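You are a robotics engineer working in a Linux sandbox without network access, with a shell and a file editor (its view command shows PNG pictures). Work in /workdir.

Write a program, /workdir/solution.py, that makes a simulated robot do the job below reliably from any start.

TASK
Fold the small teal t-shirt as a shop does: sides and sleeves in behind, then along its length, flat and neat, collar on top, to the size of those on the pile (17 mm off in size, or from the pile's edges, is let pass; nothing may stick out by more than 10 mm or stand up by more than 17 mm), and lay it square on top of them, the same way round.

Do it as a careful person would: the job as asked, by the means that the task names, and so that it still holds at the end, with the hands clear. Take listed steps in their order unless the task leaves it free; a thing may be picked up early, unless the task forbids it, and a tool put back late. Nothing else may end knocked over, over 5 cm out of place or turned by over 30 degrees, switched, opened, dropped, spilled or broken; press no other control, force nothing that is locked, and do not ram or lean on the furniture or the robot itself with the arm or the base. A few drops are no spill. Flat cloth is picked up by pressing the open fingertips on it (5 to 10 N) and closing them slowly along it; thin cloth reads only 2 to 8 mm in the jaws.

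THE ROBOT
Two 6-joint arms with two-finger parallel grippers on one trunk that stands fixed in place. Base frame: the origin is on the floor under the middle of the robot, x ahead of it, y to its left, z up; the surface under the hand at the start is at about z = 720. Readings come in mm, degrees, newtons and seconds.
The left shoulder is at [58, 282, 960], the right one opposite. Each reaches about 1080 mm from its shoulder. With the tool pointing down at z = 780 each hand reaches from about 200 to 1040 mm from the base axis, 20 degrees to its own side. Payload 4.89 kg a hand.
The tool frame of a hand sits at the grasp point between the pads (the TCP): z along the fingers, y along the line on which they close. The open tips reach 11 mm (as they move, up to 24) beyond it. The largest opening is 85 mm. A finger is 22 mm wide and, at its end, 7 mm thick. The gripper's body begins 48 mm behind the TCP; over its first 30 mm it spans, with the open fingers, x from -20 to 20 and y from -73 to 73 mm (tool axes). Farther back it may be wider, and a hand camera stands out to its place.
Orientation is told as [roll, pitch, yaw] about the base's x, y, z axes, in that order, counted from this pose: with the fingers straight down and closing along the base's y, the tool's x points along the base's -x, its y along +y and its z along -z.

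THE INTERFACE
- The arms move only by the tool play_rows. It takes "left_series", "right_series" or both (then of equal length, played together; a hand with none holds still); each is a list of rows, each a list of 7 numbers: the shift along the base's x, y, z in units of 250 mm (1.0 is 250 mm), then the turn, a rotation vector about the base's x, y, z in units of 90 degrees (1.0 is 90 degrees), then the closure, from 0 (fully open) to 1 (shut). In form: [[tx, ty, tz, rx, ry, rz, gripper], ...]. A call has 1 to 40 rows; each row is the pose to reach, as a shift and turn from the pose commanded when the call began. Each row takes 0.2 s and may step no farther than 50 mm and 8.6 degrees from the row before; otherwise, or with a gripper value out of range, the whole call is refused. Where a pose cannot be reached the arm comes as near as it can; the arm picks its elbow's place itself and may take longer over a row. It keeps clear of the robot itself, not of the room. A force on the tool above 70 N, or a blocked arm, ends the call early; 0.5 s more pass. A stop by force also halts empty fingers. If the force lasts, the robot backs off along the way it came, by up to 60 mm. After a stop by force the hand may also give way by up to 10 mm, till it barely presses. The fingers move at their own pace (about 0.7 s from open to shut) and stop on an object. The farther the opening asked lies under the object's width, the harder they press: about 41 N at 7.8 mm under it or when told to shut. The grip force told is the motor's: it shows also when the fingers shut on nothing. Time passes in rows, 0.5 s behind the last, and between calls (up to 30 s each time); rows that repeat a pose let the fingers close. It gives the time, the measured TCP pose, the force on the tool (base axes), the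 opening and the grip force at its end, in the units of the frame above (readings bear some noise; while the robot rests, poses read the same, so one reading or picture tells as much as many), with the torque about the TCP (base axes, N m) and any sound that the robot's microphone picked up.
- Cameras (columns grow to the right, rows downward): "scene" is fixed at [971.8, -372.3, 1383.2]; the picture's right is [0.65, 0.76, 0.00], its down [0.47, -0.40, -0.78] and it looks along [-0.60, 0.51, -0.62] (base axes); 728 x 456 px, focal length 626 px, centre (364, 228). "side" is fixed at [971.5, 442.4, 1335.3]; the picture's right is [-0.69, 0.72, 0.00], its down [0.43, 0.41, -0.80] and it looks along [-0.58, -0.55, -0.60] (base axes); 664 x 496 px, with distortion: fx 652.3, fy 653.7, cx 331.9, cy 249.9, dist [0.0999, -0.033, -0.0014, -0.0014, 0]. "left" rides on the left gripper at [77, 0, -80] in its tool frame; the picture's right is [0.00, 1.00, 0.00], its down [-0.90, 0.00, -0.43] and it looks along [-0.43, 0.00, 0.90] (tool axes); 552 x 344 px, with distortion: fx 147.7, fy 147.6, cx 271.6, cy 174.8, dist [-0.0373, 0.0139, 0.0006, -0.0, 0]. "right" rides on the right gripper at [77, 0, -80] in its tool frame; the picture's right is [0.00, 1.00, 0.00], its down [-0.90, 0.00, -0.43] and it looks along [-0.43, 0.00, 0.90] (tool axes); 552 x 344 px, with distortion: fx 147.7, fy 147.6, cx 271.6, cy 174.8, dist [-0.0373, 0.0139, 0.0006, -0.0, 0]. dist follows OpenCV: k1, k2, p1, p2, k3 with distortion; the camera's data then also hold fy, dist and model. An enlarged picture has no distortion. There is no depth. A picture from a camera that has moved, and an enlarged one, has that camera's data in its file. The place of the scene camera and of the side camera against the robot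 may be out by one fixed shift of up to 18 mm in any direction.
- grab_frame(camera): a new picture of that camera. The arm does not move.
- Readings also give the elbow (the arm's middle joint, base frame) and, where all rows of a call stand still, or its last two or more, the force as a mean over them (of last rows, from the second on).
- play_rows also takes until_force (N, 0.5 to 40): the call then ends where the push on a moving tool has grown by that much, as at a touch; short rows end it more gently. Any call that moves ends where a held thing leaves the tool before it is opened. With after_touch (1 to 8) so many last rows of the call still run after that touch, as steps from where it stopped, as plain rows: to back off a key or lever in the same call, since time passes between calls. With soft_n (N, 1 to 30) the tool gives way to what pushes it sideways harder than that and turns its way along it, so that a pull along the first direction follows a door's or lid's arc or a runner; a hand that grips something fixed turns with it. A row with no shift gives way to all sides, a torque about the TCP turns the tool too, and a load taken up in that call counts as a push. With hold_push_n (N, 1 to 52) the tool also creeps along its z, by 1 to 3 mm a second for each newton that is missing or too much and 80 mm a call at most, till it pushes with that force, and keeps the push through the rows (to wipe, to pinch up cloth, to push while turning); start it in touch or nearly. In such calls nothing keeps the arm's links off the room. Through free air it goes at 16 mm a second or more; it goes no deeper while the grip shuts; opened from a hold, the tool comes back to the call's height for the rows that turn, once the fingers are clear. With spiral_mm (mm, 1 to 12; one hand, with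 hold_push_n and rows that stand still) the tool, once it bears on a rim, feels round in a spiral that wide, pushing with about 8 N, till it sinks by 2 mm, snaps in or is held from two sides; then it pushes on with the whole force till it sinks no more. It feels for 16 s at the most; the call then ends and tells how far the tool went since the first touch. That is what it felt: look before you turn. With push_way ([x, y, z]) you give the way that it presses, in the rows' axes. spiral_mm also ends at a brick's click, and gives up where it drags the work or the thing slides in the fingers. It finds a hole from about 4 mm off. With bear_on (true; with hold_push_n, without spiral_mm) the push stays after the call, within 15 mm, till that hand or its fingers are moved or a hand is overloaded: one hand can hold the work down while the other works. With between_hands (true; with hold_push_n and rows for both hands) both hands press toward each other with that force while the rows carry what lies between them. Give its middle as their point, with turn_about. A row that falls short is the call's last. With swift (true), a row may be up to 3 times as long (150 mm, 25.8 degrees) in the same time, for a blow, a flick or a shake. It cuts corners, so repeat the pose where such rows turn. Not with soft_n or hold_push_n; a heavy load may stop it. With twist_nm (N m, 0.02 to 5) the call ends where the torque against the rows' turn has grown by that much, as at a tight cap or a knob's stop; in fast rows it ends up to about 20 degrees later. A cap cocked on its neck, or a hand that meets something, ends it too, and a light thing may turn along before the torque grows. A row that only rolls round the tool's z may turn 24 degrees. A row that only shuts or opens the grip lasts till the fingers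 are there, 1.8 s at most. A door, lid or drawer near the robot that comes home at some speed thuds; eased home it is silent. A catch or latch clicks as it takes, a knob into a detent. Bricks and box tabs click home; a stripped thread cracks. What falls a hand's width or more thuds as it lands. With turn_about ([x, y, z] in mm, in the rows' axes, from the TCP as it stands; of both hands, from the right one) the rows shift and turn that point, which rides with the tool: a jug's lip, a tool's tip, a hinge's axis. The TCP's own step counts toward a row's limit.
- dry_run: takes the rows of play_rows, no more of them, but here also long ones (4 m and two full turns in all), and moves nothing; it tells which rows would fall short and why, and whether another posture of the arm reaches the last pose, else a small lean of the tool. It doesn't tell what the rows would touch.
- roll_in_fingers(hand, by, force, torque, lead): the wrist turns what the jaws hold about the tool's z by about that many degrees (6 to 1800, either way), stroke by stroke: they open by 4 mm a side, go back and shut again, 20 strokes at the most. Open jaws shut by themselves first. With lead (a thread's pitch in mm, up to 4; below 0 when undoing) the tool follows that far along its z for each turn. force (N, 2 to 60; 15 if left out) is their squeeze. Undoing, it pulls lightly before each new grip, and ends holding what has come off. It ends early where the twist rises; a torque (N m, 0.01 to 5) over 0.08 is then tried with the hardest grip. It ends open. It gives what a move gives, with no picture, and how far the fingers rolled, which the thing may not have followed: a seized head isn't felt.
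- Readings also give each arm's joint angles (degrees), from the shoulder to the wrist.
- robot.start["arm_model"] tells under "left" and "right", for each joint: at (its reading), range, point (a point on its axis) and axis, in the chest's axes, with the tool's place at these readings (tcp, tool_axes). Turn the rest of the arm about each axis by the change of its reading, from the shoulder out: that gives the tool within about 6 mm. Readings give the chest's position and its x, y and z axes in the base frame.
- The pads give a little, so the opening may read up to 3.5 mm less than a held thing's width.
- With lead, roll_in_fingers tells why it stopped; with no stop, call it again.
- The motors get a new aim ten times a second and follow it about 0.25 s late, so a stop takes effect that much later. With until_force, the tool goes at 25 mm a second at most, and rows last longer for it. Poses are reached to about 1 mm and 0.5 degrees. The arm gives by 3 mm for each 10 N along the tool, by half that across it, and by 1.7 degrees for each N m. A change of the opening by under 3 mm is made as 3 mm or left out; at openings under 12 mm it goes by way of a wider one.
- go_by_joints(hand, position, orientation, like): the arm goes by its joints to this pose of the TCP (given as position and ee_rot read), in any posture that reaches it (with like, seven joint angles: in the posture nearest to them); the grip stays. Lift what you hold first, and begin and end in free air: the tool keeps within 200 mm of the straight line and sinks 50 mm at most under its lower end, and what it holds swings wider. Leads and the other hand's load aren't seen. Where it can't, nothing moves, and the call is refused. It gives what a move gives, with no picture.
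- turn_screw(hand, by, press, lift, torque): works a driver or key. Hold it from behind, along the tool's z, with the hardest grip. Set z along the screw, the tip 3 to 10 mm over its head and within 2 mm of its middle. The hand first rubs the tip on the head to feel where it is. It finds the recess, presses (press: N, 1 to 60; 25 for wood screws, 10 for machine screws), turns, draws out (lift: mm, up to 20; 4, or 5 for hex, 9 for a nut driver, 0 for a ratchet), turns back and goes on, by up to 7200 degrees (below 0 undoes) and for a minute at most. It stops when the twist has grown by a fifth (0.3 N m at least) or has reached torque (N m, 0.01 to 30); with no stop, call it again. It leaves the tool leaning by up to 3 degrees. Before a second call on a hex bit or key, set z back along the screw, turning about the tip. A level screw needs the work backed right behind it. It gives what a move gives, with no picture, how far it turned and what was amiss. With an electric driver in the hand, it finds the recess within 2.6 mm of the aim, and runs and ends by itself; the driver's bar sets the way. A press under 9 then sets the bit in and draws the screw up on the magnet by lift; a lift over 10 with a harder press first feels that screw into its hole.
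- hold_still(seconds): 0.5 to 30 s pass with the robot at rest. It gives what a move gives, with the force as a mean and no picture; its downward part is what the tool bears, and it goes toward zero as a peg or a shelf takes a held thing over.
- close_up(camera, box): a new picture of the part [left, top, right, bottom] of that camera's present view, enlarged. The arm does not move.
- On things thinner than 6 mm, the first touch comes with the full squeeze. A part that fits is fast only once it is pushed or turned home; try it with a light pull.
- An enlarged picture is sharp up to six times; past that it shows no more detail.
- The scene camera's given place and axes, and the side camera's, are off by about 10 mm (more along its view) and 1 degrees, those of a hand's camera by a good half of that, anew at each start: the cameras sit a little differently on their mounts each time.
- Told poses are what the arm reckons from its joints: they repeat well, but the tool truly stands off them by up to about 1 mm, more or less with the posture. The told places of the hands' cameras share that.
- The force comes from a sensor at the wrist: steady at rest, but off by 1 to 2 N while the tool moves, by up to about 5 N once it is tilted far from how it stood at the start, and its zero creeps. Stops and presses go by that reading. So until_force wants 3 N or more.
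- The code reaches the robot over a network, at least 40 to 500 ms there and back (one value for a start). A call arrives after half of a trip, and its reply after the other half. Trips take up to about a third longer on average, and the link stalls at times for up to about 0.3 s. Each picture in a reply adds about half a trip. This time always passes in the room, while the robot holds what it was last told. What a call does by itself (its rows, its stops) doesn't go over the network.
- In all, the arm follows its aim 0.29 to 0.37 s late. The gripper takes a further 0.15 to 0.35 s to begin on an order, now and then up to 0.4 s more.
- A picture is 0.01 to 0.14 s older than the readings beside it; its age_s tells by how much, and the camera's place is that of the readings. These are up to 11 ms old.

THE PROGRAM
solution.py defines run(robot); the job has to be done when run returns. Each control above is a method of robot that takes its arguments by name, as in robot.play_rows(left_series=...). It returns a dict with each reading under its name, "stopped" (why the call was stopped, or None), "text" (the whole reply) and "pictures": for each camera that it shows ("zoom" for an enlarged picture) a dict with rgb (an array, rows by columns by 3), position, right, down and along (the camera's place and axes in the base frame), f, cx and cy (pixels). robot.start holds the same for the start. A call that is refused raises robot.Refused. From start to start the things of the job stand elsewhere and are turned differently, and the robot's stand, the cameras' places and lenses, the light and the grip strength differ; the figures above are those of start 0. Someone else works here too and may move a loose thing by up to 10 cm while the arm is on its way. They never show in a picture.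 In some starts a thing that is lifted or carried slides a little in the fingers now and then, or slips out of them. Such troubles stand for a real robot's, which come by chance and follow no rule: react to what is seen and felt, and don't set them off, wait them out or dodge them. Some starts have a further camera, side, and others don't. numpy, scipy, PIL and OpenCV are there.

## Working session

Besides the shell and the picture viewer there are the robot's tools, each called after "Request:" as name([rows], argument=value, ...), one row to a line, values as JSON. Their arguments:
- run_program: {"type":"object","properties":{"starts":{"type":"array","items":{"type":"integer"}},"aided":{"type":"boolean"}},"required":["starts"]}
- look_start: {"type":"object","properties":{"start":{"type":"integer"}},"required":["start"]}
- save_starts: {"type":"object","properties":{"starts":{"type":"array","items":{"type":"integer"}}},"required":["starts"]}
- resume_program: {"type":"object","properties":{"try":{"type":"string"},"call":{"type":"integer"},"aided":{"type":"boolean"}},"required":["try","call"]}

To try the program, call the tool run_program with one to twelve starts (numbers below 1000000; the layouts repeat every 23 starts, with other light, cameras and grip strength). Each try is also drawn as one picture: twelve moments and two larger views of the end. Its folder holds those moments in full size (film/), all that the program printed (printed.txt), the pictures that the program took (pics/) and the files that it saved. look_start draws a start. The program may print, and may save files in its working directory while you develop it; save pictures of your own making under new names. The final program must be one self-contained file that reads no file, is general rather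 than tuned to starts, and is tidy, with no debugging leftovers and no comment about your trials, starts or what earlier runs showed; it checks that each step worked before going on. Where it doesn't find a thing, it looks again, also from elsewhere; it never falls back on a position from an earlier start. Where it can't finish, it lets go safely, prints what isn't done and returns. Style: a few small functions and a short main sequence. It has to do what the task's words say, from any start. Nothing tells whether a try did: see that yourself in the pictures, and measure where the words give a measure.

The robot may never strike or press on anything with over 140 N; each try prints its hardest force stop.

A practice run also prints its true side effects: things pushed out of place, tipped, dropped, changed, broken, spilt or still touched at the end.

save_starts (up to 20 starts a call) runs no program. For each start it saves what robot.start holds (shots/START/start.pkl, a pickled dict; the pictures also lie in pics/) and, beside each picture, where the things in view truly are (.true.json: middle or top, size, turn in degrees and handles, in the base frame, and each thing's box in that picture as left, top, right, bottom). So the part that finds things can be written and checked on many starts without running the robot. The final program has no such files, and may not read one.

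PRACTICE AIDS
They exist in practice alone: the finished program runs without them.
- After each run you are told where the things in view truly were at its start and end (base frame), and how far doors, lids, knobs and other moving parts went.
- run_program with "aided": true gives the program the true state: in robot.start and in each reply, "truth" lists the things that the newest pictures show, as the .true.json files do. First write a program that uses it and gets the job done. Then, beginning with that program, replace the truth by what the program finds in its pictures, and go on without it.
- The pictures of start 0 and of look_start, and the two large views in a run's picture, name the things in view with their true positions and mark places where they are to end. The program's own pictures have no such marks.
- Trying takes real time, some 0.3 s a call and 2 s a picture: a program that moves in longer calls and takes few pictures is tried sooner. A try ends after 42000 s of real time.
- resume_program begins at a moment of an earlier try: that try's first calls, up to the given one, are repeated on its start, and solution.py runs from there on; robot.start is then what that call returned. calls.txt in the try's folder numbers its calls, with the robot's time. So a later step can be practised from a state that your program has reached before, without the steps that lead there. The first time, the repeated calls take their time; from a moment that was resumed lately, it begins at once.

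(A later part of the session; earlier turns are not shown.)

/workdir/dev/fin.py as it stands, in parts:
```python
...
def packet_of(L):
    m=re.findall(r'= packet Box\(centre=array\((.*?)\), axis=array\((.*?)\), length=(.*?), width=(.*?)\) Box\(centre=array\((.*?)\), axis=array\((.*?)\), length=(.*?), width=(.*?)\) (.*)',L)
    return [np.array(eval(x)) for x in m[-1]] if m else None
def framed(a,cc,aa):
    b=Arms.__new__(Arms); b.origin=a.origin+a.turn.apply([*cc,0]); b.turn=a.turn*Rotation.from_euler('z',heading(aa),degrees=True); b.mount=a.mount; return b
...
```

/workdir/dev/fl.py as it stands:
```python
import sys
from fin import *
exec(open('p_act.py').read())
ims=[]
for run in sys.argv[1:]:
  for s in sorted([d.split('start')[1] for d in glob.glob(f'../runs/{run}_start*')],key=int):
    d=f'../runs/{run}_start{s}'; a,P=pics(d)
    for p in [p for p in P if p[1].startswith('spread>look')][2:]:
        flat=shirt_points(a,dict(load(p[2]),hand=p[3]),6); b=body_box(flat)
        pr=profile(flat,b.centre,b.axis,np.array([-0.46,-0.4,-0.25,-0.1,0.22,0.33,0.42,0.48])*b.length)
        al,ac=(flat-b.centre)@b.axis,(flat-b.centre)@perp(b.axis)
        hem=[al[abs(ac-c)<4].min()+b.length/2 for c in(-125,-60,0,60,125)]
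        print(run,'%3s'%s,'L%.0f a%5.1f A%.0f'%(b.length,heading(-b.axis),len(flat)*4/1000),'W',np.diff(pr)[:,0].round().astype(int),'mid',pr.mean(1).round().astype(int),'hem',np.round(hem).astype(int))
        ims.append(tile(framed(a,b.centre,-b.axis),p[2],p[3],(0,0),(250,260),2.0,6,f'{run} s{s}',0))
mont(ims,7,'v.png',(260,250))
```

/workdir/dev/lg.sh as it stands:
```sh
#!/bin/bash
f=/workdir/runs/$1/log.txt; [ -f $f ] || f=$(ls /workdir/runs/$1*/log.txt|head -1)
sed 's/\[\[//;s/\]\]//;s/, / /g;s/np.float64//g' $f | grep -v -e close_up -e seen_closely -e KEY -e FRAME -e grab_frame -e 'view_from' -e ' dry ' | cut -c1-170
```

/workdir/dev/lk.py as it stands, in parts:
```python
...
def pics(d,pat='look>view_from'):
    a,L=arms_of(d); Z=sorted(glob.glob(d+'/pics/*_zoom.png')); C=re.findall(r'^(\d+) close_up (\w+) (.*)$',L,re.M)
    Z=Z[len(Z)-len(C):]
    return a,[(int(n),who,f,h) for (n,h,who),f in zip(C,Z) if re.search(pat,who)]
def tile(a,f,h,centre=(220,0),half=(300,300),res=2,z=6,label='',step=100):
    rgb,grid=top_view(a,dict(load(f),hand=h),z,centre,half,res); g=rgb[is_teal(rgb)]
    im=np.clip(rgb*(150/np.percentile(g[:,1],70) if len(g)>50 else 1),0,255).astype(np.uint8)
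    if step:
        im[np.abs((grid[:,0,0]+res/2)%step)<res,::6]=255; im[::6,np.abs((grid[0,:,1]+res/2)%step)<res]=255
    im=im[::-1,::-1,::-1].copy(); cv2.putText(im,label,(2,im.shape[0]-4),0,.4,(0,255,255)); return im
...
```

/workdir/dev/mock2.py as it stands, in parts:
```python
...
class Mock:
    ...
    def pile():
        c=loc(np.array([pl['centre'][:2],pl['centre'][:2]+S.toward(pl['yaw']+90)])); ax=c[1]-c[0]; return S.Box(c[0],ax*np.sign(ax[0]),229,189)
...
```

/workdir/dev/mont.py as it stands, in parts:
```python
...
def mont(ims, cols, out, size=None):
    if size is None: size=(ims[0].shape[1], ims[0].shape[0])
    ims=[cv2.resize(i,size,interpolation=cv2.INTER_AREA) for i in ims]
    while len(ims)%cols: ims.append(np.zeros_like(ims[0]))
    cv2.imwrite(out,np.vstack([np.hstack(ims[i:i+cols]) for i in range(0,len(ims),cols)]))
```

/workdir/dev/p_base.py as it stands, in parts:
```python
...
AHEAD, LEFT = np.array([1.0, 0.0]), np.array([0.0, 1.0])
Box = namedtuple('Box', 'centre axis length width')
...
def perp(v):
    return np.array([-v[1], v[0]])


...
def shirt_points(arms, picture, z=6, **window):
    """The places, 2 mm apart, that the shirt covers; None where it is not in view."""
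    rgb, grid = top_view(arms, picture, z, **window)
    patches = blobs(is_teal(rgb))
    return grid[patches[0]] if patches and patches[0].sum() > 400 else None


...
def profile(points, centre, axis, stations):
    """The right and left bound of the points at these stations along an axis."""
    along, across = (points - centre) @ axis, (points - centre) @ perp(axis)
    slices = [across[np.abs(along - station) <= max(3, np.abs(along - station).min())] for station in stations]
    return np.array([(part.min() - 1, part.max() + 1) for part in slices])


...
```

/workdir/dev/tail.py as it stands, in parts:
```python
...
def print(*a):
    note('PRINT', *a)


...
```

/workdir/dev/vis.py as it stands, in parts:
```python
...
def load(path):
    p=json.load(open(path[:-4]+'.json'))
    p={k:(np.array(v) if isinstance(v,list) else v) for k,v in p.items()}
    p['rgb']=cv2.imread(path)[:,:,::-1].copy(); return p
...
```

View /workdir/dev/v.png

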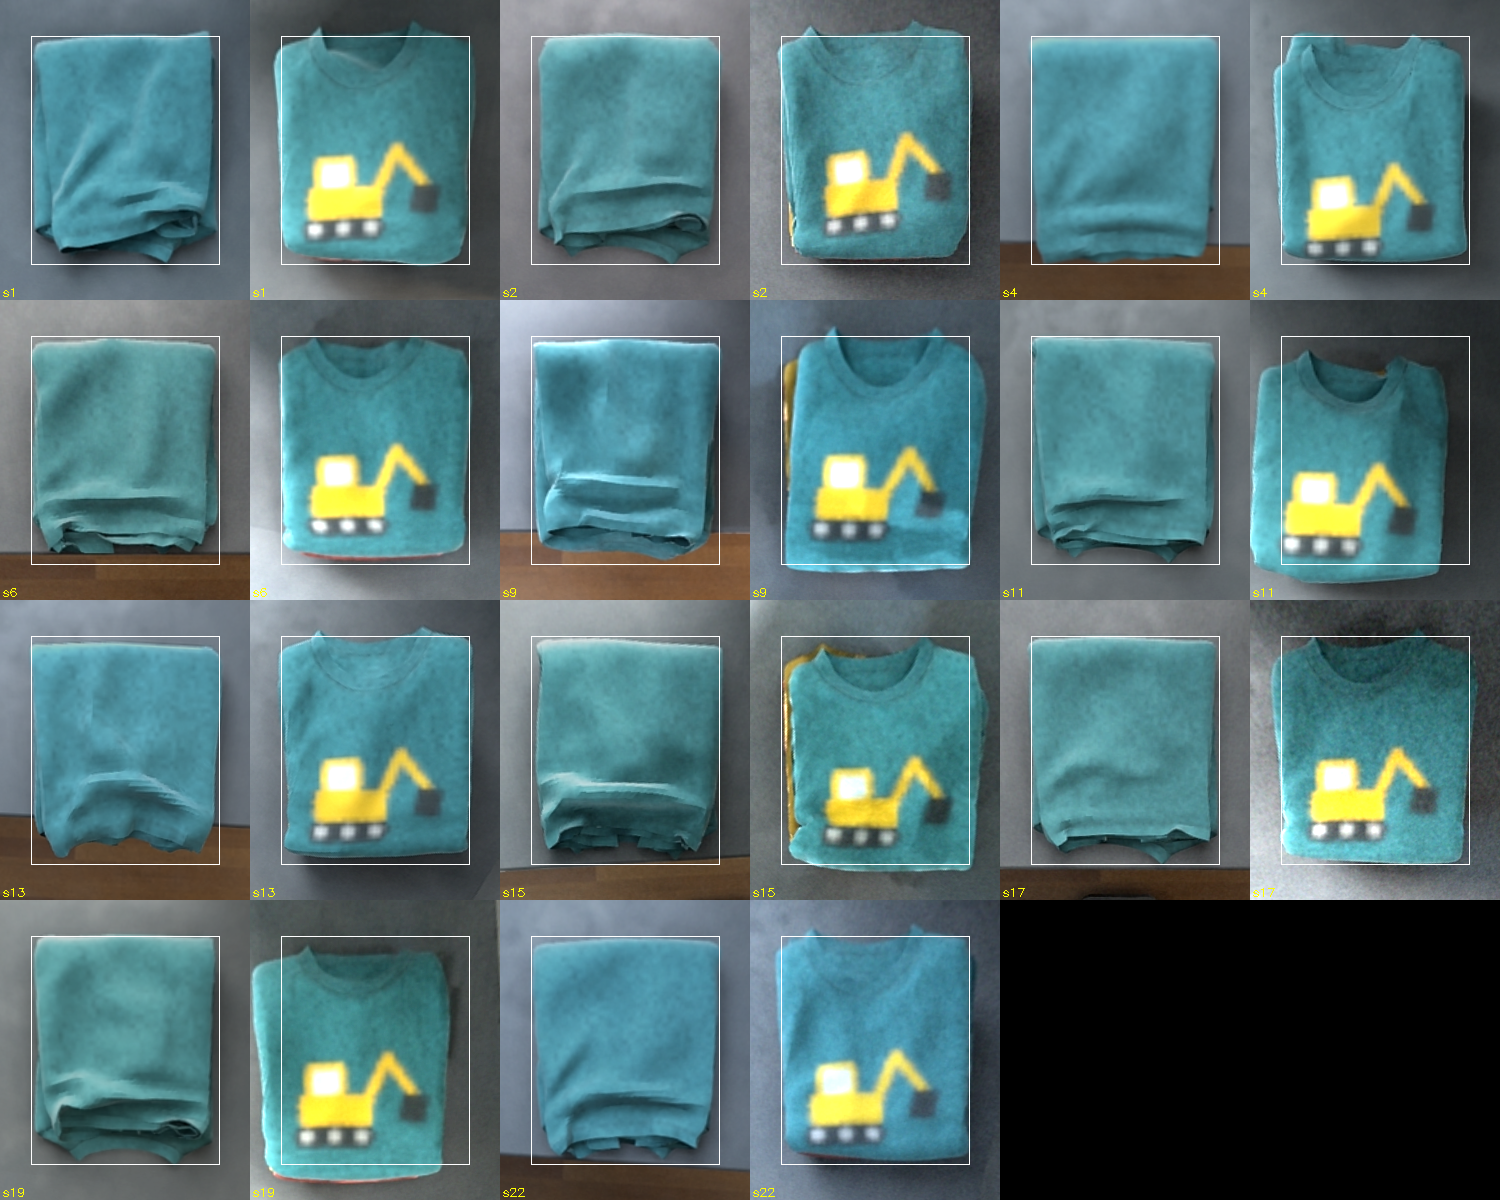

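```bash
cd /workdir/dev; for s in 9 15 13; do echo == $s; ./lg.sh 020_start$s | sed -n '/= packet/,$p' | cut -c1-330 | grep -v -e '^[0-9]* .*approach' | head -14; grep '= packet' ../runs/020_start$s/log.txt; done; python3 fl.py 020
```

```text
== 9
   = packet Box(centre=array([ 85.5 -88. ]) axis=array([1. 0.]) length=(215.0) width=(182.0)) Box(centre=array([ 288.26252021 -405.03062927]) axis=array([0.98369348 0.179
   = hold -25 0 -30 66 0
127 [5294s t=291.0] stack>stack>pinch l[175 -28 3 -90 -9 -30] F[-1.3 -1.8 9.4] w40.0 r[175 -160 3 90 -9 -12] F[0.4 -0.3 6.8] w40.5  
      T 4 -87 20] [-1 -107 18] [32 -116 12] [48 -90 15 neck [-20 -90 -17] open 0.26 top 765.0
128 [5380s t=293.0] stack>stack>pinch l[175 -28 16 -90 -9 -30] F[-1.3 -0.9 0.0] w7.6 r[175 -160 16 90 -9 -12] F[0.3 0.1 -0.8] w6.5  
      T 18 -82 15] [14 -104 10] [43 -112 14] [60 -86 15 neck [-15 -81 -6] open 0.24 top 765.0
129 [5494s t=296.0] stack>stack l[115 -27 324 -90 0 -30] F[-0.9 -0.7 -0.1] w7.6 r[114 -159 324 90 0 -12] F[0.5 -0.1 -0.7] w6.5  
      T 83 -87 169] [87 -127 156] [97 -120 176] [109 -87 194 neck [116 -85 115] open 0.08 top 1072.0
130 [5779s t=305.2] stack>stack l[236 -353 107 -92 24 -38] F[-1.0 -1.4 0.8] w7.3 r[258 -483 107 96 25 -18] F[1.6 -1.9 -0.3] w6.5  
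      T 320 -400 64] [383 -454 66] [366 -447 68] [336 -409 65 neck [417 -389 36] open 0.24 top 854.0
131 [5853s t=307.5] stack>stack l[198 -360 85 -92 22 -40] F[-0.6 -1.6 0.3] w7.3 r[219 -490 85 97 12 -22] F[1.1 -1.0 0.6] w6.5  
      T 311 -406 64] [363 -459 66] [347 -453 71] [317 -414 69 neck [402 -397 64] open 0.26 top 833.0
134 [5934s t=310.8] stack>stack>let_go l[165 -366 154 -92 22 -40] F[-1.0 -0.8 0.1] w26.5 r[186 -497 154 97 12 -22] F[1.1 -1.9 -0.2] w26.5  
      T 311 -406 64] [363 -459 65] [347 -453 70] [318 -414 68 neck [401 -398 64] open 0.29 top 820.0
   = packet Box(centre=array([ 85.5, -88. ]), axis=array([1., 0.]), length=np.float64(215.0), width=np.float64(182.0)) Box(centre=array([ 288.26252021, -405.03062927]), axis=array([0.98369348, 0.17985311]), length=np.float64(226.33723025111803), width=np.float64(185.68718550019133)) 63.37486977319009
== 15
   = packet Box(centre=array([115.02828532  -5.41314305]) axis=array([ 0.99827547 -0.05870338]) length=(212.17554563419654) width=(176.6411099869781)) Box(centre=array([ 
   = hold -28 12 -30 66 0
115 [5295s t=273.7] stack>stack>pinch l[205 50 4 -93 -11 -29] F[-0.8 -1.5 12.6] w41.3 r[204 -81 4 87 -9 -8] F[-0.1 -0.8 10.8] w40.3  
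      T 20 17 4] [16 -25 4] [72 -13 16] [120 -56 10 neck [23 -2 2] open 0.26 top 760.0
116 [5419s t=276.4] stack>stack>pinch l[203 49 15 -93 -11 -29] F[-1.1 -0.5 -0.6] w8.4 r[203 -81 16 87 -10 -8] F[0.1 1.1 1.2] w6.0  
      T 31 21 4] [28 -25 4] [82 -13 16] [127 -56 10 neck [33 2 2] open 0.24 top 760.0
117 [5544s t=279.6] stack>stack l[147 52 320 -93 -2 -30] F[-0.7 -0.6 -1.4] w8.4 r[139 -78 328 86 4 -9] F[0.6 0.1 0.9] w6.0  
      T 127 20 147] [132 -77 140] [125 -15 186] [150 -55 235 neck [162 1 137] open 0.08 top 1069.0
118 [5816s t=288.4] stack>stack l[176 -356 84 -68 25 -37] F[1.2 -1.3 -2.3] w7.9 r[242 -468 85 122 3 -24] F[-0.4 1.3 2.8] w5.5  
      T 323 -302 67] [392 -412 56] [321 -362 71] [295 -410 85 neck [353 -312 64] open 0.26 top 829.0
      T 323 -302 67] [392 -412 56] [321 -362 71] [295 -410 85 neck [353 -312 64] open 0.26 top 830.0
120 [5902s t=292.3] stack>stack>let_go l[147 -375 154 -68 13 -44] F[-0.9 -0.8 -3.0] w25.9 r[213 -488 155 122 -9 -30] F[-0.1 0.0 1.4] w25.7  
      T 322 -302 67] [392 -412 56] [321 -362 70] [296 -410 85 neck [353 -312 64] open 0.29 top 819.0
   = hold -28 12 -30 66 0
   = packet Box(centre=array([115.02828532,  -5.41314305]), axis=array([ 0.99827547, -0.05870338]), length=np.float64(212.17554563419654), width=np.float64(176.6411099869781)) Box(centre=array([ 272.80803964, -363.01591154]), axis=array([0.82649507, 0.56294396]), length=np.float64(227.69053807129626), width=np.float64(187.49122601773365)) 64.03510408534211
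== 13
   = packet Box(centre=array([ 72.21634974 -64.21513255]) axis=array([0.99883079 0.04834316]) length=(209.9478906283447) width=(178.47100925831424)) Box(centre=array([ 22
   = hold -28 0 -30 66 0
115 [5108s t=244.5] stack>stack>pinch l[162 1 3 -87 -7 -30] F[-0.8 0.9 9.4] w40.9 r[167 -132 3 93 -8 -14] F[-1.1 -1.5 9.2] w39.9  
      T -18 -54 -19] [-22 -105 -8] [31 -93 16] [34 -48 13 neck [-12 -65 -19] open 0.24 top 760.0
116 [5212s t=246.6] stack>stack>pinch l[161 1 15 -87 -7 -30] F[0.1 -0.3 -0.4] w6.3 r[167 -131 16 93 -8 -14] F[-1.1 0.8 0.4] w5.9  
      T -16 -51 -3] [-13 -103 1] [45 -92 16] [47 -46 14 neck [-9 -62 -6] open 0.23 top 759.0
117 [5346s t=249.6] stack>stack l[98 -2 321 -87 2 -30] F[0.6 -0.3 -1.2] w6.3 r[104 -135 321 93 1 -14] F[-0.1 0.5 -0.6] w5.9  
      T 77 -37 133] [84 -113 134] [87 -96 183] [86 -42 186 neck [103 -59 127] open 0.08 top 1063.0
118 [5671s t=257.3] stack>stack l[125 -405 81 -70 34 -30] F[0.9 -0.3 0.7] w5.9 r[194 -517 81 115 38 -8] F[0.3 0.8 0.0] w5.9  
      T 293 -329 67] [339 -406 68] [289 -415 70] [259 -365 74 neck [316 -355 64] open 0.26 top 825.0
      T 293 -329 67] [339 -406 68] [289 -415 70] [259 -366 74 neck [316 -355 64] open 0.26 top 825.0
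      T 293 -329 67] [339 -406 68] [289 -415 70] [259 -365 74 neck [316 -355 64] open 0.26 top 825.0
121 [5749s t=259.9] stack>stack>let_go l[96 -423 151 -70 28 -36] F[0.0 0.2 0.5] w25.9 r[166 -536 151 114 32 -14] F[-0.1 -0.1 -0.2] w25.5  
      T 293 -328 67] [339 -406 68] [289 -415 70] [259 -365 74 neck [316 -355 64] open 0.27 top 814.0
   = packet Box(centre=array([ 72.21634974, -64.21513255]), axis=array([0.99883079, 0.04834316]), length=np.float64(209.9478906283447), width=np.float64(178.47100925831424)) Box(centre=array([ 224.6519608 , -414.50710946]), axis=array([0.84665329, 0.53214491]), length=np.float64(228.20741658439306), width=np.float64(187.0193829640956)) 61.173345924151064
020   1 L441 a  2.6 A137 W [310 310 310 307 409 386 226 106] mid [ -2  -1   0  -1 -16   7   1  -1] hem [-2  5  5  6  7]
020   2 L441 a  4.2 A140 W [305 311 315 319 411 383 237 126] mid [ -3  -2  -1  -1 -22  -1   5   2] hem [2 5 5 6 6]
020   4 L441 a  2.1 A139 W [316 312 314 316 408 396 226 124] mid [  3   2   0  -3 -18   8   8   0] hem [1 3 5 5 8]
020   6 L444 a  1.0 A143 W [318 318 318 322 426 404 246 128] mid [  2   2  -1  -3 -23   7   9   4] hem [ 9 10  7  6  5]
020   8 L437 a  0.5 A130 W [312 310 310 312 336 342 214 110] mid [-6 -2  0 -2  5 15  5 -3] hem [0 3 5 6 3]
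020   8 L444 a  1.9 A132 W [320 318 318 320 330 336 220 118] mid [ 1  1 -1 -2 -4  4  9  1] hem [ 4 11  9  8  7]
020   8 L439 a  3.6 A133 W [321 319 321 319 333 347 239 132] mid [ 1  0 -1 -3 -3  3  5  0] hem [3 5 5 6 9]
020   9 L446 a -1.2 A132 W [158 294 298 304 380 402 276  92] mid [74  4 -1 -2  1  5 -1 31] hem [25 24 21 17  4]
020   9 L441 a  1.4 A136 W [318 316 316 314 376 406 276  48] mid [-3 -1 -1 -1 -4  0 -4 46] hem [13 11  8  8  5]
020  11 L443 a  0.2 A140 W [320 322 322 320 404 386 228 120] mid [  3   2   0  -1 -12  11   8   4] hem [ 6  8  8 10  8]
020  13 L436 a  4.6 A134 W [299 301 307 311 381 403 257 130] mid [ -3  -2  -1  -2 -12  -5   7   2] hem [-1 10  9 10  7]
020  15 L446 a  0.2 A141 W [312 312 316 318 422 394 244 130] mid [ -1  -1  -1  -2 -13  11   4   3] hem [ 7 11  9  9  3]
020  17 L438 a  0.2 A143 W [314 316 316 318 454 376 234 124] mid [  2   1  -1  -2 -11  -8   3   0] hem [1 0 4 8 6]
020  19 L445 a  1.4 A142 W [320 322 324 324 410 410 244 126] mid [  1   1   0  -1 -12   3   3   4] hem [6 8 9 9 6]
020  22 L441 a  3.8 A135 W [287 295 303 309 415 383 235 126] mid [ -1  -1   1  -1 -23  12   7   3] hem [ 4 16 16 10  3]
```

View /workdir/dev/v.png

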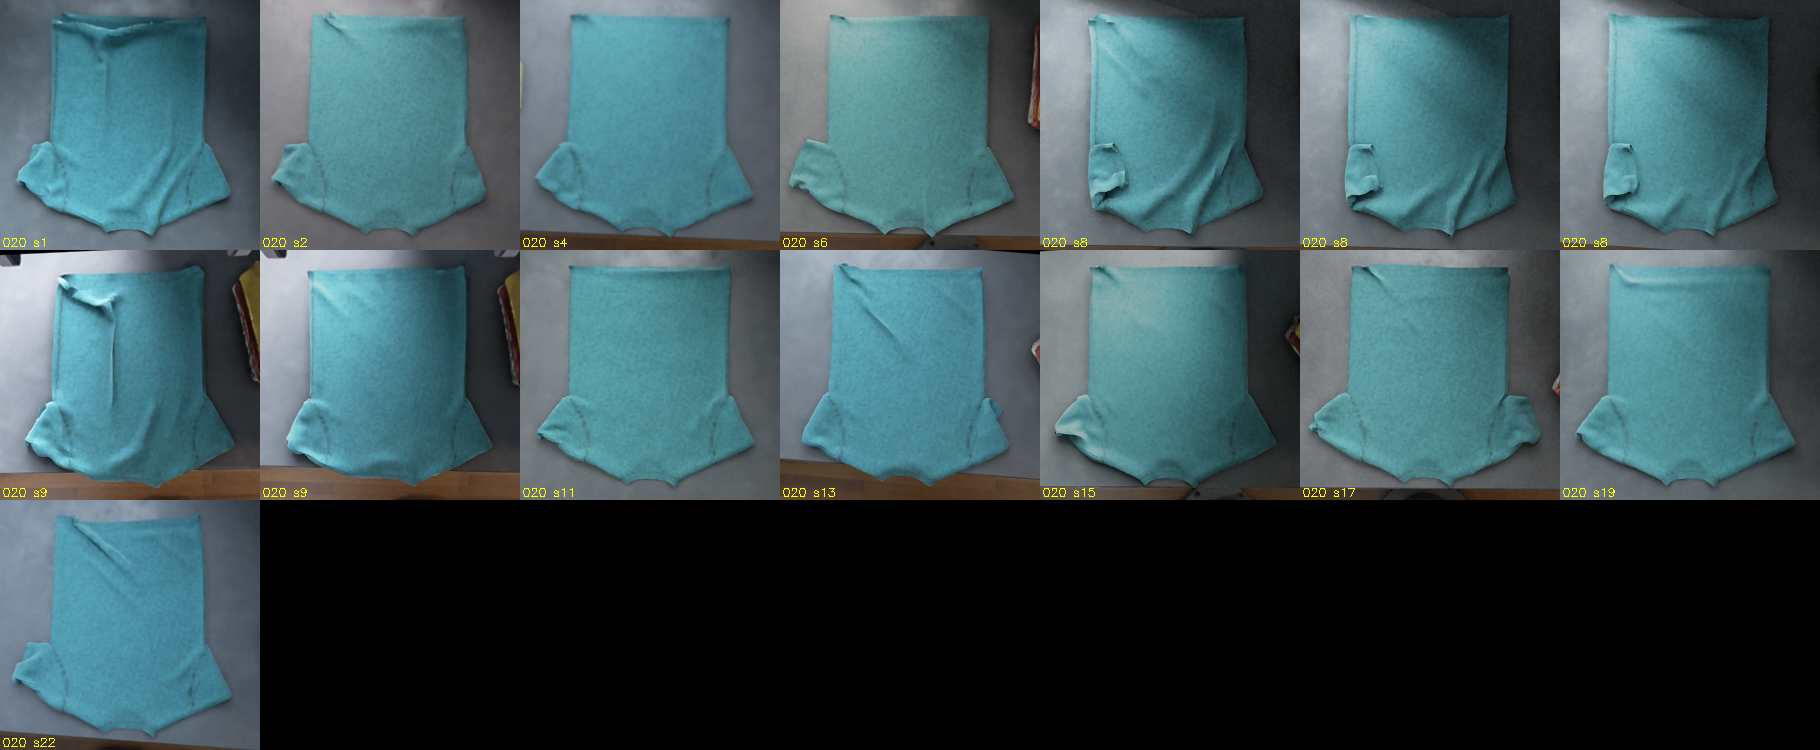

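```bash
cd /workdir/dev; cat > end.py <<'E'
import sys
from fin import *
exec(open('p_act.py').read())
def last_pile(L):
    m=re.findall(r'= look_at_pile Box\(centre=\((.*?)\), axis=\((.*?)\), length=\((.*?)\), width=\((.*?)\)\)',L)[-1]
    return Box(*[np.array(eval(x)) for x in m])
if __name__=='__main__':
  run=sys.argv[1]; S=sys.argv[2:] or sorted([d.split('start')[1] for d in glob.glob(f'../runs/{run}_start*')],key=int); ims=[]
  for s in S:
    d=f'../runs/{run}_start{s}'; a,P=pics(d); L=open(d+'/log.txt').read(); m=packet_of(L)
    fn=[p for p in P if 'check_result' in p[1]][-1:]
    if not fn: print(s,'no end',re.findall('PRINT.*',L)); continue
    h=m[-1]; pile=last_pile(L); b=framed(a,pile.centre,pile.axis); p=fn[0]
    pts=shirt_points(b,dict(load(p[2]),hand=p[3]),h+12,centre=(0,0),half=(170,150),res=1.0)
    x=np.percentile(pts[:,0],(.03,99.97)); y=np.percentile(pts[:,1],(.03,99.97))
    pr=profile(pts,np.zeros(2),AHEAD,[-85,-40,0,40,75])
    sh=[pts[abs(pts[:,1]-c)<3][:,0].max() for c in(72,-72)]
    out='s%-3s size %3.0f x %3.0f | near %3.0f far %3.0f left %3.0f right %3.0f | L %s R %s shoulders %3.0f %3.0f'%(s,np.ptp(x),np.ptp(y),-x[0]-114.5,x[1]-114.5,y[1]-94.5,-y[0]-94.5,(pr[:,1]-94.5).round().astype(int),(-pr[:,0]-94.5).round().astype(int),*sh)
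    t=re.findall(r'^      T (\[\[.*?\]\]) neck (\[.*?\]) open \S+ top (\S+)',L,re.M)
    if t:
        Q=np.array(eval(t[-1][0])+[eval(t[-1][1])],float); F=lambda q:'(%d %d)'%((q[:2]-pile.centre)@pile.axis,(q[:2]-pile.centre)@perp(pile.axis))
        out+=' hem '+F(Q[0])+F(Q[1])+' neck '+F(Q[4])+' top %d'%(float(t[-1][2])-782)
    print(out)
    im=tile(b,p[2],p[3],(0,0),(150,125),0.8,h+12,f's{s}',0); cv2.rectangle(im,(156-118,187-143),(156+118,187+143),(255,255,255),1); ims.append(im)
  mont(ims,6,'v.png',(312,375))
E
python3 end.py 020
```

```text
s1   size 241 x 198 | near   2 far  10 left   4 right   4 | L [-2 -2  0  2  6] R [-4 -2  0  6  6] shoulders 109 115 hem (88 40)(60 -34) neck (118 5) top 34
s2   size 233 x 190 | near  -6 far  10 left  -0 right   2 | L [-14  -6  -4  -2   0] R [-4  0  2  2  2] shoulders 113 118 hem (97 58)(68 -26) neck (117 9) top 40
s4   size 227 x 191 | near  -2 far   0 left   4 right  -2 | L [-4  2  4  6  6] R [-2 -6 -4 -4 -6] shoulders 115 105 hem (115 39)(104 -41) neck (92 11) top 36
s6   size 216 x 189 | near  -8 far  -4 left  -2 right   2 | L [-4 -2 -2 -2  0] R [-2 -4 -2  2  2] shoulders 103 103 hem (103 32)(85 -21) neck (105 8) top 31
8 no end ['PRINT Not done: the shirt does not lie flat']
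s9   size 242 x 201 | near   8 far   6 left  -4 right  16 | L [ -4  -8 -10 -14 -16] R [ 4  8 14 18 14] shoulders 103 113 hem (22 -5)(63 -66) neck (111 -13) top 38
s11  size 227 x 192 | near   4 far  -6 left   2 right   0 | L [2 2 4 2 2] R [ 2  0  0  0 -4] shoulders  97 101 hem (64 22)(55 -21) neck (99 -1) top 40
s13  size 226 x 192 | near  -8 far   4 left   0 right   2 | L [-4 -8 -4  2  2] R [0 2 2 4 4] shoulders 106 114 hem (103 37)(101 -53) neck (109 2) top 32
s15  size 231 x 196 | near   6 far  -4 left -10 right  18 | L [-14 -14 -12 -12 -12] R [ 8 10 14 20 10] shoulders  84 101 hem (74 23)(71 -107) neck (95 -2) top 35
s17  size 233 x 203 | near   0 far   4 left   6 right   8 | L [-2 -2  2  8  8] R [-4 -2  0  6  8] shoulders 100 102 hem (95 46)(71 -37) neck (107 6) top 31
s19  size 228 x 195 | near  -8 far   6 left   2 right   4 | L [-8 -6 -4  0  2] R [-4  0  2  6  4] shoulders 112 117 hem (89 40)(81 -42) neck (121 -10) top 35
s22  size 232 x 198 | near  -2 far   6 left   2 right   6 | L [-4 -2 -2  2  4] R [0 2 4 4 8] shoulders 110 113 hem (102 39)(95 -51) neck (106 9) top 32
```

View /workdir/dev/v.png

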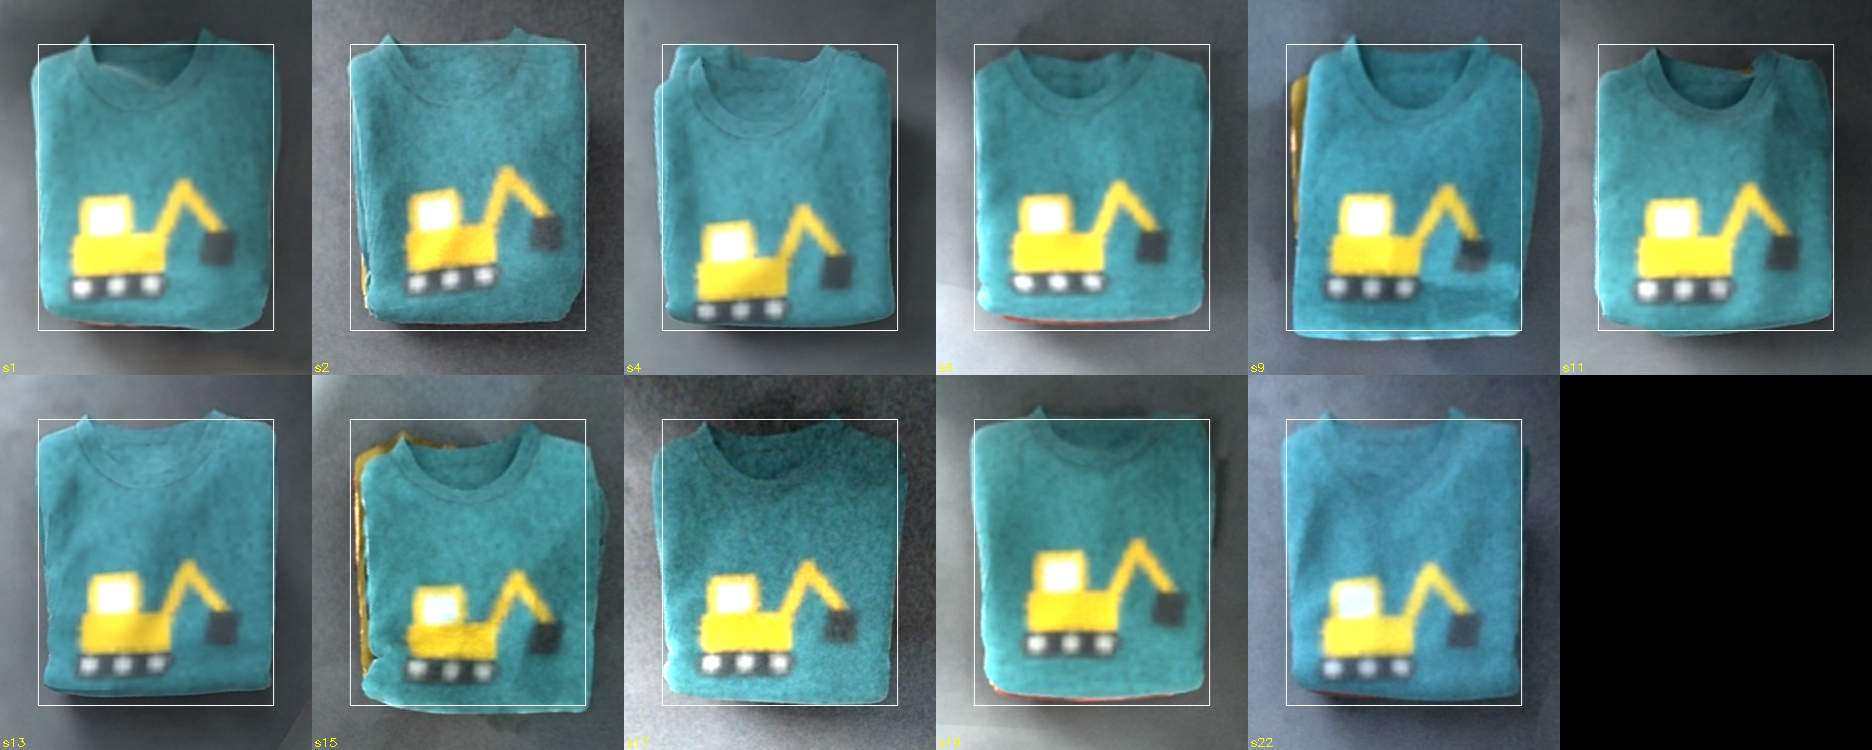

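```bash
cd /workdir/dev; grep -l -i 'slipp' ../runs/*/log.txt; for s in 11 19; do ./lg.sh 020_start$s | grep -e slide_pile -e look_at_pile | grep -v approach | tail -8| cut -c1-200; done; for f in $(grep -l -i 'slipp' ../runs/*/log.txt); do echo $f; grep -v -e '^ *T ' -e close_up -e dry $f | grep -B5 -i 'slipp' | cut -c1-200; done
```

```text
../runs/014_start9/log.txt
../runs/016_start21/log.txt
../runs/017_start11/log.txt
   = look_at_pile Box(centre=([ 329.14 -359.8 ]) axis=([ 1.   -0.08]) length=(229.60747640976984) width=(188.70006061074673))
   = look_at_pile Box(centre=([ 328.6  -359.31]) axis=([ 1.   -0.08]) length=(227.54936359422976) width=(186.85916629825405))
   = look_at_pile Box(centre=([ 328.67 -437.28]) axis=([ 1.   -0.08]) length=(226.73841481944038) width=(186.708733430442))
113 [4741s t=228.2] stack>stack>slide_pile r[340 -455 89 -4 0 0] F[-0.3 -0.8 0.3] w85.3  
114 [4754s t=231.9] stack>stack>slide_pile r[340 -455 49 -4 0 0] F[0.6 -0.1 0.2] w85.3 stopped in row 16 (right hand): the force on the tool change 
115 [4772s t=233.9] stack>stack>slide_pile r[317 -420 45 -4 0 0] F[1.0 -2.3 2.7] w85.3  
116 [4780s t=235.1] stack>stack>slide_pile r[317 -419 104 -4 0 0] F[-0.2 -0.2 -0.1] w85.3  
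   = look_at_pile Box(centre=([ 314.87 -412.58]) axis=([ 0.99 -0.13]) length=(227.66057947471342) width=(186.17586109708589))
   = look_at_pile Box(centre=([ 324.65 -326.85]) axis=([ 1.   -0.05]) length=(230.9555789726412) width=(188.36226220871924))
   = look_at_pile Box(centre=([ 324.14 -326.29]) axis=([ 1.   -0.05]) length=(228.59264341388337) width=(188.1796290739166))
   = look_at_pile Box(centre=([ 324.04 -415.25]) axis=([ 1.   -0.05]) length=(229.1237694982085) width=(188.1774171673602))
116 [4543s t=231.2] stack>stack>slide_pile r[336 -431 87 -3 0 0] F[0.2 -0.1 -0.2] w85.2  
117 [4555s t=235.0] stack>stack>slide_pile r[337 -431 48 -3 0 0] F[0.4 0.0 -0.2] w85.2 stopped in row 15 (right hand): the force on the tool change 
118 [4571s t=236.9] stack>stack>slide_pile r[310 -400 45 -3 0 0] F[2.0 -1.5 2.7] w85.2  
119 [4578s t=238.1] stack>stack>slide_pile r[309 -398 104 -3 0 0] F[0.3 0.0 -0.3] w85.2  
   = look_at_pile Box(centre=([ 303.43 -390.38]) axis=([ 1.   -0.04]) length=(229.4342573114745) width=(188.09776045488366))
../runs/014_start9/log.txt
                        for angle, z, yaw in [(0, 200, 0 if hand == first else -40), (45, 380, 45), (90, 450, 90)]]
                        ^^^^^^^^^^^^^^^^^^^^^^^^^^^^^^^^^^^^^^^^^^^^^^^^^^^^^^^^^^^^^^^^^^^^^^^^^^^^^^^^^^^^^^^^^^^
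                 for hand in HANDS})
                 ^^^^^^^^^^^^^^^^^^^
  File "solution.py", line 502, in carry
    raise Failed('the cloth slipped or the arm was stopped')
<run_path>.Failed: the cloth slipped or the arm was stopped
../runs/016_start21/log.txt
    ~~~~~^^^^^^^^^^^^^^^^^^^^^^^^^^^^^^^^^^^^^^^^^^^^^^^^^^^^^^^^^^^^^^^^^^^^^^^^^^^^^^^^^^^^^^^^^^^^^^^^^^^^^^^^^^^^^^^
  File "solution.py", line 916, in carry
    _carry(arms, ways, *a)
    ~~~~~~^^^^^^^^^^^^^^^^
  File "solution.py", line 565, in carry
    raise Failed('the cloth slipped or the arm was stopped')
<run_path>.Failed: the cloth slipped or the arm was stopped
../runs/017_start11/log.txt
23 [159s t=39.5] spread>open_up>take_heap>pinch l[286 36 1 -84 1 -8] F[0.6 -0.3 0.5] w44.7 r[306 -182 1 97 -1 8] F[-0.2 -1.2 2.4] w45.5  
24 [450s t=45.6] spread>open_up>take_heap>pinch l[287 36 18 -83 1 -8] F[0.2 -0.7 -0.2] w5.5 r[306 -182 17 97 -1 8] F[-0.3 -1.1 -0.5] w6.1  
25 [576s t=48.8] open_up>hang_and_lay l[-1 109 450 -90 0 0] F[0.1 0.1 -0.3] w5.5 r[0 -110 449 90 0 0] F[0.2 -0.2 -0.9] w6.1  
26 [668s t=51.4] spread>open_up>hang_and_lay l[0 147 450 -90 0 0] F[0.3 0.0 -0.1] w2.9 r[0 -147 449 90 0 0] F[0.2 -1.1 -0.7] w6.1 stopped in row 10 (left hand): the force on the tool changed 
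28 [845s t=56.6] open_up>hang_and_lay l[399 143 7 -90 -15 0] F[0.2 0.2 0.1] w0.0 r[400 -143 8 90 -15 0] F[0.4 -2.3 0.4] w6.1  
PRINT Not done: the shirt slipped from the fingers
```

```bash
cd /workdir/dev; python3 - <<'E'
import re,glob
# widths during carries: drops or jumps in the jaws
for f in sorted(glob.glob('../runs/0[12][07-9]_start*/log.txt')):
    if '/010' in f: continue
    last={}
    for l in open(f):
        for h,w in re.findall(r' ([lr])\[[^\]]*\] F\[[^\]]*\] w(\S+)',l):
            w=float(w)
            if h in last and 0.4<last[h]<11 and w<11 and abs(w-last[h])>0.9: print(f[8:20],l[:70].strip(),h,last[h],w)
            last[h]=w
E
grep -c 'pinch l\|pinch r' ../runs/020_start*/log.txt | sed 's/.*start//' | tr '\n' ' '
```

```text
017_start11/ 26 [668s t=51.4] spread>open_up>hang_and_lay l[0 147 450 -90 0 0] F[0. l 5.5 2.9
017_start11/ 28 [845s t=56.6] open_up>hang_and_lay l[399 143 7 -90 -15 0] F[0.2 0.2 l 2.9 0.0
017_start18/ 16 [95s t=30.2] survey>feel_height r[283 -248 57 0 0 0] F[0.7 1.3 5.0] r 3.2 2.0
017_start18/ 17 [104s t=31.3] survey>feel_height r[282 -247 114 0 0 0] F[-0.5 0.6 - r 2.0 3.2
017_start19/ 19 [93s t=27.8] survey>feel_height r[323 -327 59 0 0 0] F[0.3 -0.9 1.4 r 4.1 3.1
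017_start19/ 20 [100s t=28.9] survey>feel_height r[322 -327 115 0 1 0] F[0.5 -0.1 - r 3.1 4.1
017_start2/l 16 [85s t=26.8] survey>feel_height r[210 -291 60 0 0 0] F[0.2 0.2 0.7] r 4.8 0.0
017_start6/l 16 [86s t=27.5] survey>feel_height r[322 -208 62 0 0 0] F[-0.3 0.9 0.1 r 4.8 0.0
020_start11/ 106 [4615s t=211.4] fold_length>turn_over l[102 55 26 -91 32 -9] F[-0. r 5.2 4.3
020_start4/l 118 [5819s t=288.1] stack>stack l[143 -312 82 -105 39 -29] F[-1.5 -1.4 l 6.8 5.4
1/log.txt:20 11/log.txt:20 13/log.txt:20 15/log.txt:20 17/log.txt:20 19/log.txt:20 2/log.txt:20 22/log.txt:20 4/log.txt:20 6/log.txt:20 8/log.txt:12 9/log.txt:22 
```

```bash
cd /workdir/dev; cat > pk.py <<'E'
import sys
from fin import *
run=sys.argv[1]; S=sys.argv[2:] or sorted([d.split('start')[1] for d in glob.glob(f'../runs/{run}_start*')],key=int); ims=[]
for s in S:
    d=f'../runs/{run}_start{s}'; a,P=pics(d); L=open(d+'/log.txt').read(); m=packet_of(L)
    if not m: continue
    c,ax=m[:2]; p=[p for p in P if 'fold_length' in p[1]][-1]
    ims.append(tile(framed(a,c,ax),p[2],p[3],(-40,0),(90,110),0.5,16,f's{s}',0))
mont(ims,4,'v.png',(440,360))
E
python3 pk.py 020; for s in 9 17 11 4; do ./lg.sh 020_start$s | grep -A1 -e 'fold_length>pinch l' -e 'fold_length>turn_over' -e 'fold_length>let_go' | grep -v '^--'| cut -c1-150; echo; done
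```

```text
116 [4899s t=263.7] fold_length>pinch l[397 -43 2 -90 -7 -10] F[-1.8 -0.1 2.4] w40.0 r[404 -144 4 60 13 45] F[-1.2 -0.4 5.9] w40.0  
      T 385 -97 6] [389 -105 13] [33 -117 22] [49 -89 19 neck [-18 -92 -20] open 0.5 top 759.0
117 [5014s t=267.5] fold_length>pinch l[382 -43 17 -90 -7 -11] F[-0.7 -0.2 -0.3] w4.1 r[386 -143 16 60 12 44] F[-0.9 0.1 -0.5] w4.3  
      T 388 -95 22] [387 -110 28] [34 -117 22] [50 -90 19 neck [-20 -91 -18] open 0.48 top 760.0
118 [5139s t=271.1] fold_length>turn_over l[39 -37 28 -90 35 -9] F[-0.4 -1.6 0.6] w4.1 r[32 -138 28 60 35 9] F[1.4 -0.5 0.2] w4.3  
      T 18 -81 37] [30 -107 33] [31 -116 7] [47 -90 10 neck [-20 -91 -18] open 0.26 top 766.0
119 [5205s t=273.3] fold_length>let_go l[5 -37 98 -90 35 -9] F[-0.1 -0.8 0.2] w28.1 r[-2 -139 97 60 35 9] F[1.2 -1.2 -0.4] w28.4  
      T 4 -87 20] [-1 -106 18] [31 -116 11] [48 -90 14 neck [-19 -91 -18] open 0.26 top 764.0

103 [4528s t=209.5] fold_length>pinch l[444 47 1 -90 -7 -9] F[-0.9 0.0 3.4] w40.0 r[436 -50 1 90 -7 9] F[-1.1 0.6 4.9] w40.7  
      T 436 19 16] [430 -13 16] [109 23 28] [118 -54 13 neck [24 7 2] open 0.53 top 748.0
104 [4591s t=211.5] fold_length>pinch l[428 47 16 -90 -7 -9] F[-0.6 0.1 -1.0] w3.7 r[419 -51 16 90 -7 9] F[-0.6 -0.1 -0.7] w5.2  
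      T 422 21 34] [420 -17 39] [109 24 28] [118 -54 13 neck [24 7 2] open 0.51 top 760.0
105 [4737s t=215.2] fold_length>turn_over l[52 48 27 -90 35 -9] F[0.5 -2.3 0.4] w3.3 r[58 -50 26 90 35 9] F[0.0 -1.2 -1.1] w4.4  
      T 39 22 32] [33 -26 27] [107 27 23] [117 -55 10 neck [24 7 2] open 0.26 top 766.0
106 [4806s t=217.6] fold_length>let_go l[18 48 96 -90 26 -9] F[0.1 -2.1 0.0] w28.1 r[24 -50 96 90 26 9] F[0.0 -1.5 -1.4] w28.5  
      T 27 19 5] [29 -23 5] [107 27 23] [117 -55 10 neck [24 7 2] open 0.26 top 759.0

104 [4410s t=205.8] fold_length>pinch l[490 45 1 -91 -7 -9] F[-0.8 0.0 4.2] w40.0 r[487 -58 1 89 -7 9] F[-0.8 -1.9 4.6] w40.9  
      T 481 2 15] [484 -11 14] [124 -28 18] [158 -45 13 neck [70 5 2] open 0.5 top 756.0
105 [4487s t=207.7] fold_length>pinch l[474 45 16 -91 -7 -9] F[0.6 -0.7 0.0] w4.1 r[471 -57 16 89 -7 9] F[-0.2 -0.9 -0.1] w5.2  
      T 466 0 36] [471 -14 42] [126 -28 18] [160 -44 13 neck [72 6 2] open 0.48 top 764.0
106 [4615s t=211.4] fold_length>turn_over l[102 55 26 -91 32 -9] F[-0.5 -1.1 -0.4] w4.1 r[100 -48 27 89 32 9] F[-0.9 1.5 -0.3] w4.3  
      T 80 14 22] [79 -29 12] [124 -27 9] [159 -44 11 neck [71 6 2] open 0.25 top 767.0
107 [4696s t=213.8] fold_length>let_go l[67 56 97 -91 23 -9] F[0.1 -0.7 -0.7] w28.1 r[66 -48 97 89 23 8] F[-0.8 0.9 -1.2] w27.5  
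      T 81 10 4] [79 -19 3] [125 -28 10] [160 -44 12 neck [71 6 2] open 0.26 top 762.0

104 [4924s t=246.5] fold_length>pinch l[438 46 4 -75 2 -40] F[-1.7 -2.3 8.9] w40.8 r[443 -57 4 61 9 39] F[1.0 -0.4 9.0] w40.1  
      T 437 7 17] [431 -17 15] [70 -29 22] [128 -38 18 neck [18 -3 2] open 0.52 top 756.0
105 [4985s t=248.7] fold_length>pinch l[421 47 15 -75 1 -40] F[-2.2 -2.5 -1.1] w4.8 r[426 -56 15 60 9 39] F[-0.2 -0.2 -0.6] w3.7  
      T 439 16 36] [431 -22 24] [76 -28 22] [134 -36 18 neck [24 0 2] open 0.5 top 765.0
106 [5120s t=252.6] fold_length>turn_over l[46 42 26 -75 35 -8] F[-1.1 -1.3 -0.9] w4.4 r[45 -60 26 61 35 10] F[0.0 -0.1 -0.6] w3.7  
      T 36 7 48] [42 -26 34] [71 -30 10] [132 -36 18 neck [24 1 2] open 0.24 top 772.0
107 [5199s t=255.1] fold_length>let_go l[12 42 95 -75 35 -8] F[-1.2 0.3 -1.6] w28.6 r[11 -60 96 61 35 10] F[-0.1 -0.8 -0.8] w27.5  
      T -9 12 -13] [-8 -31 -6] [71 -30 13] [132 -36 18 neck [24 0 2] open 0.28 top 760.0
```

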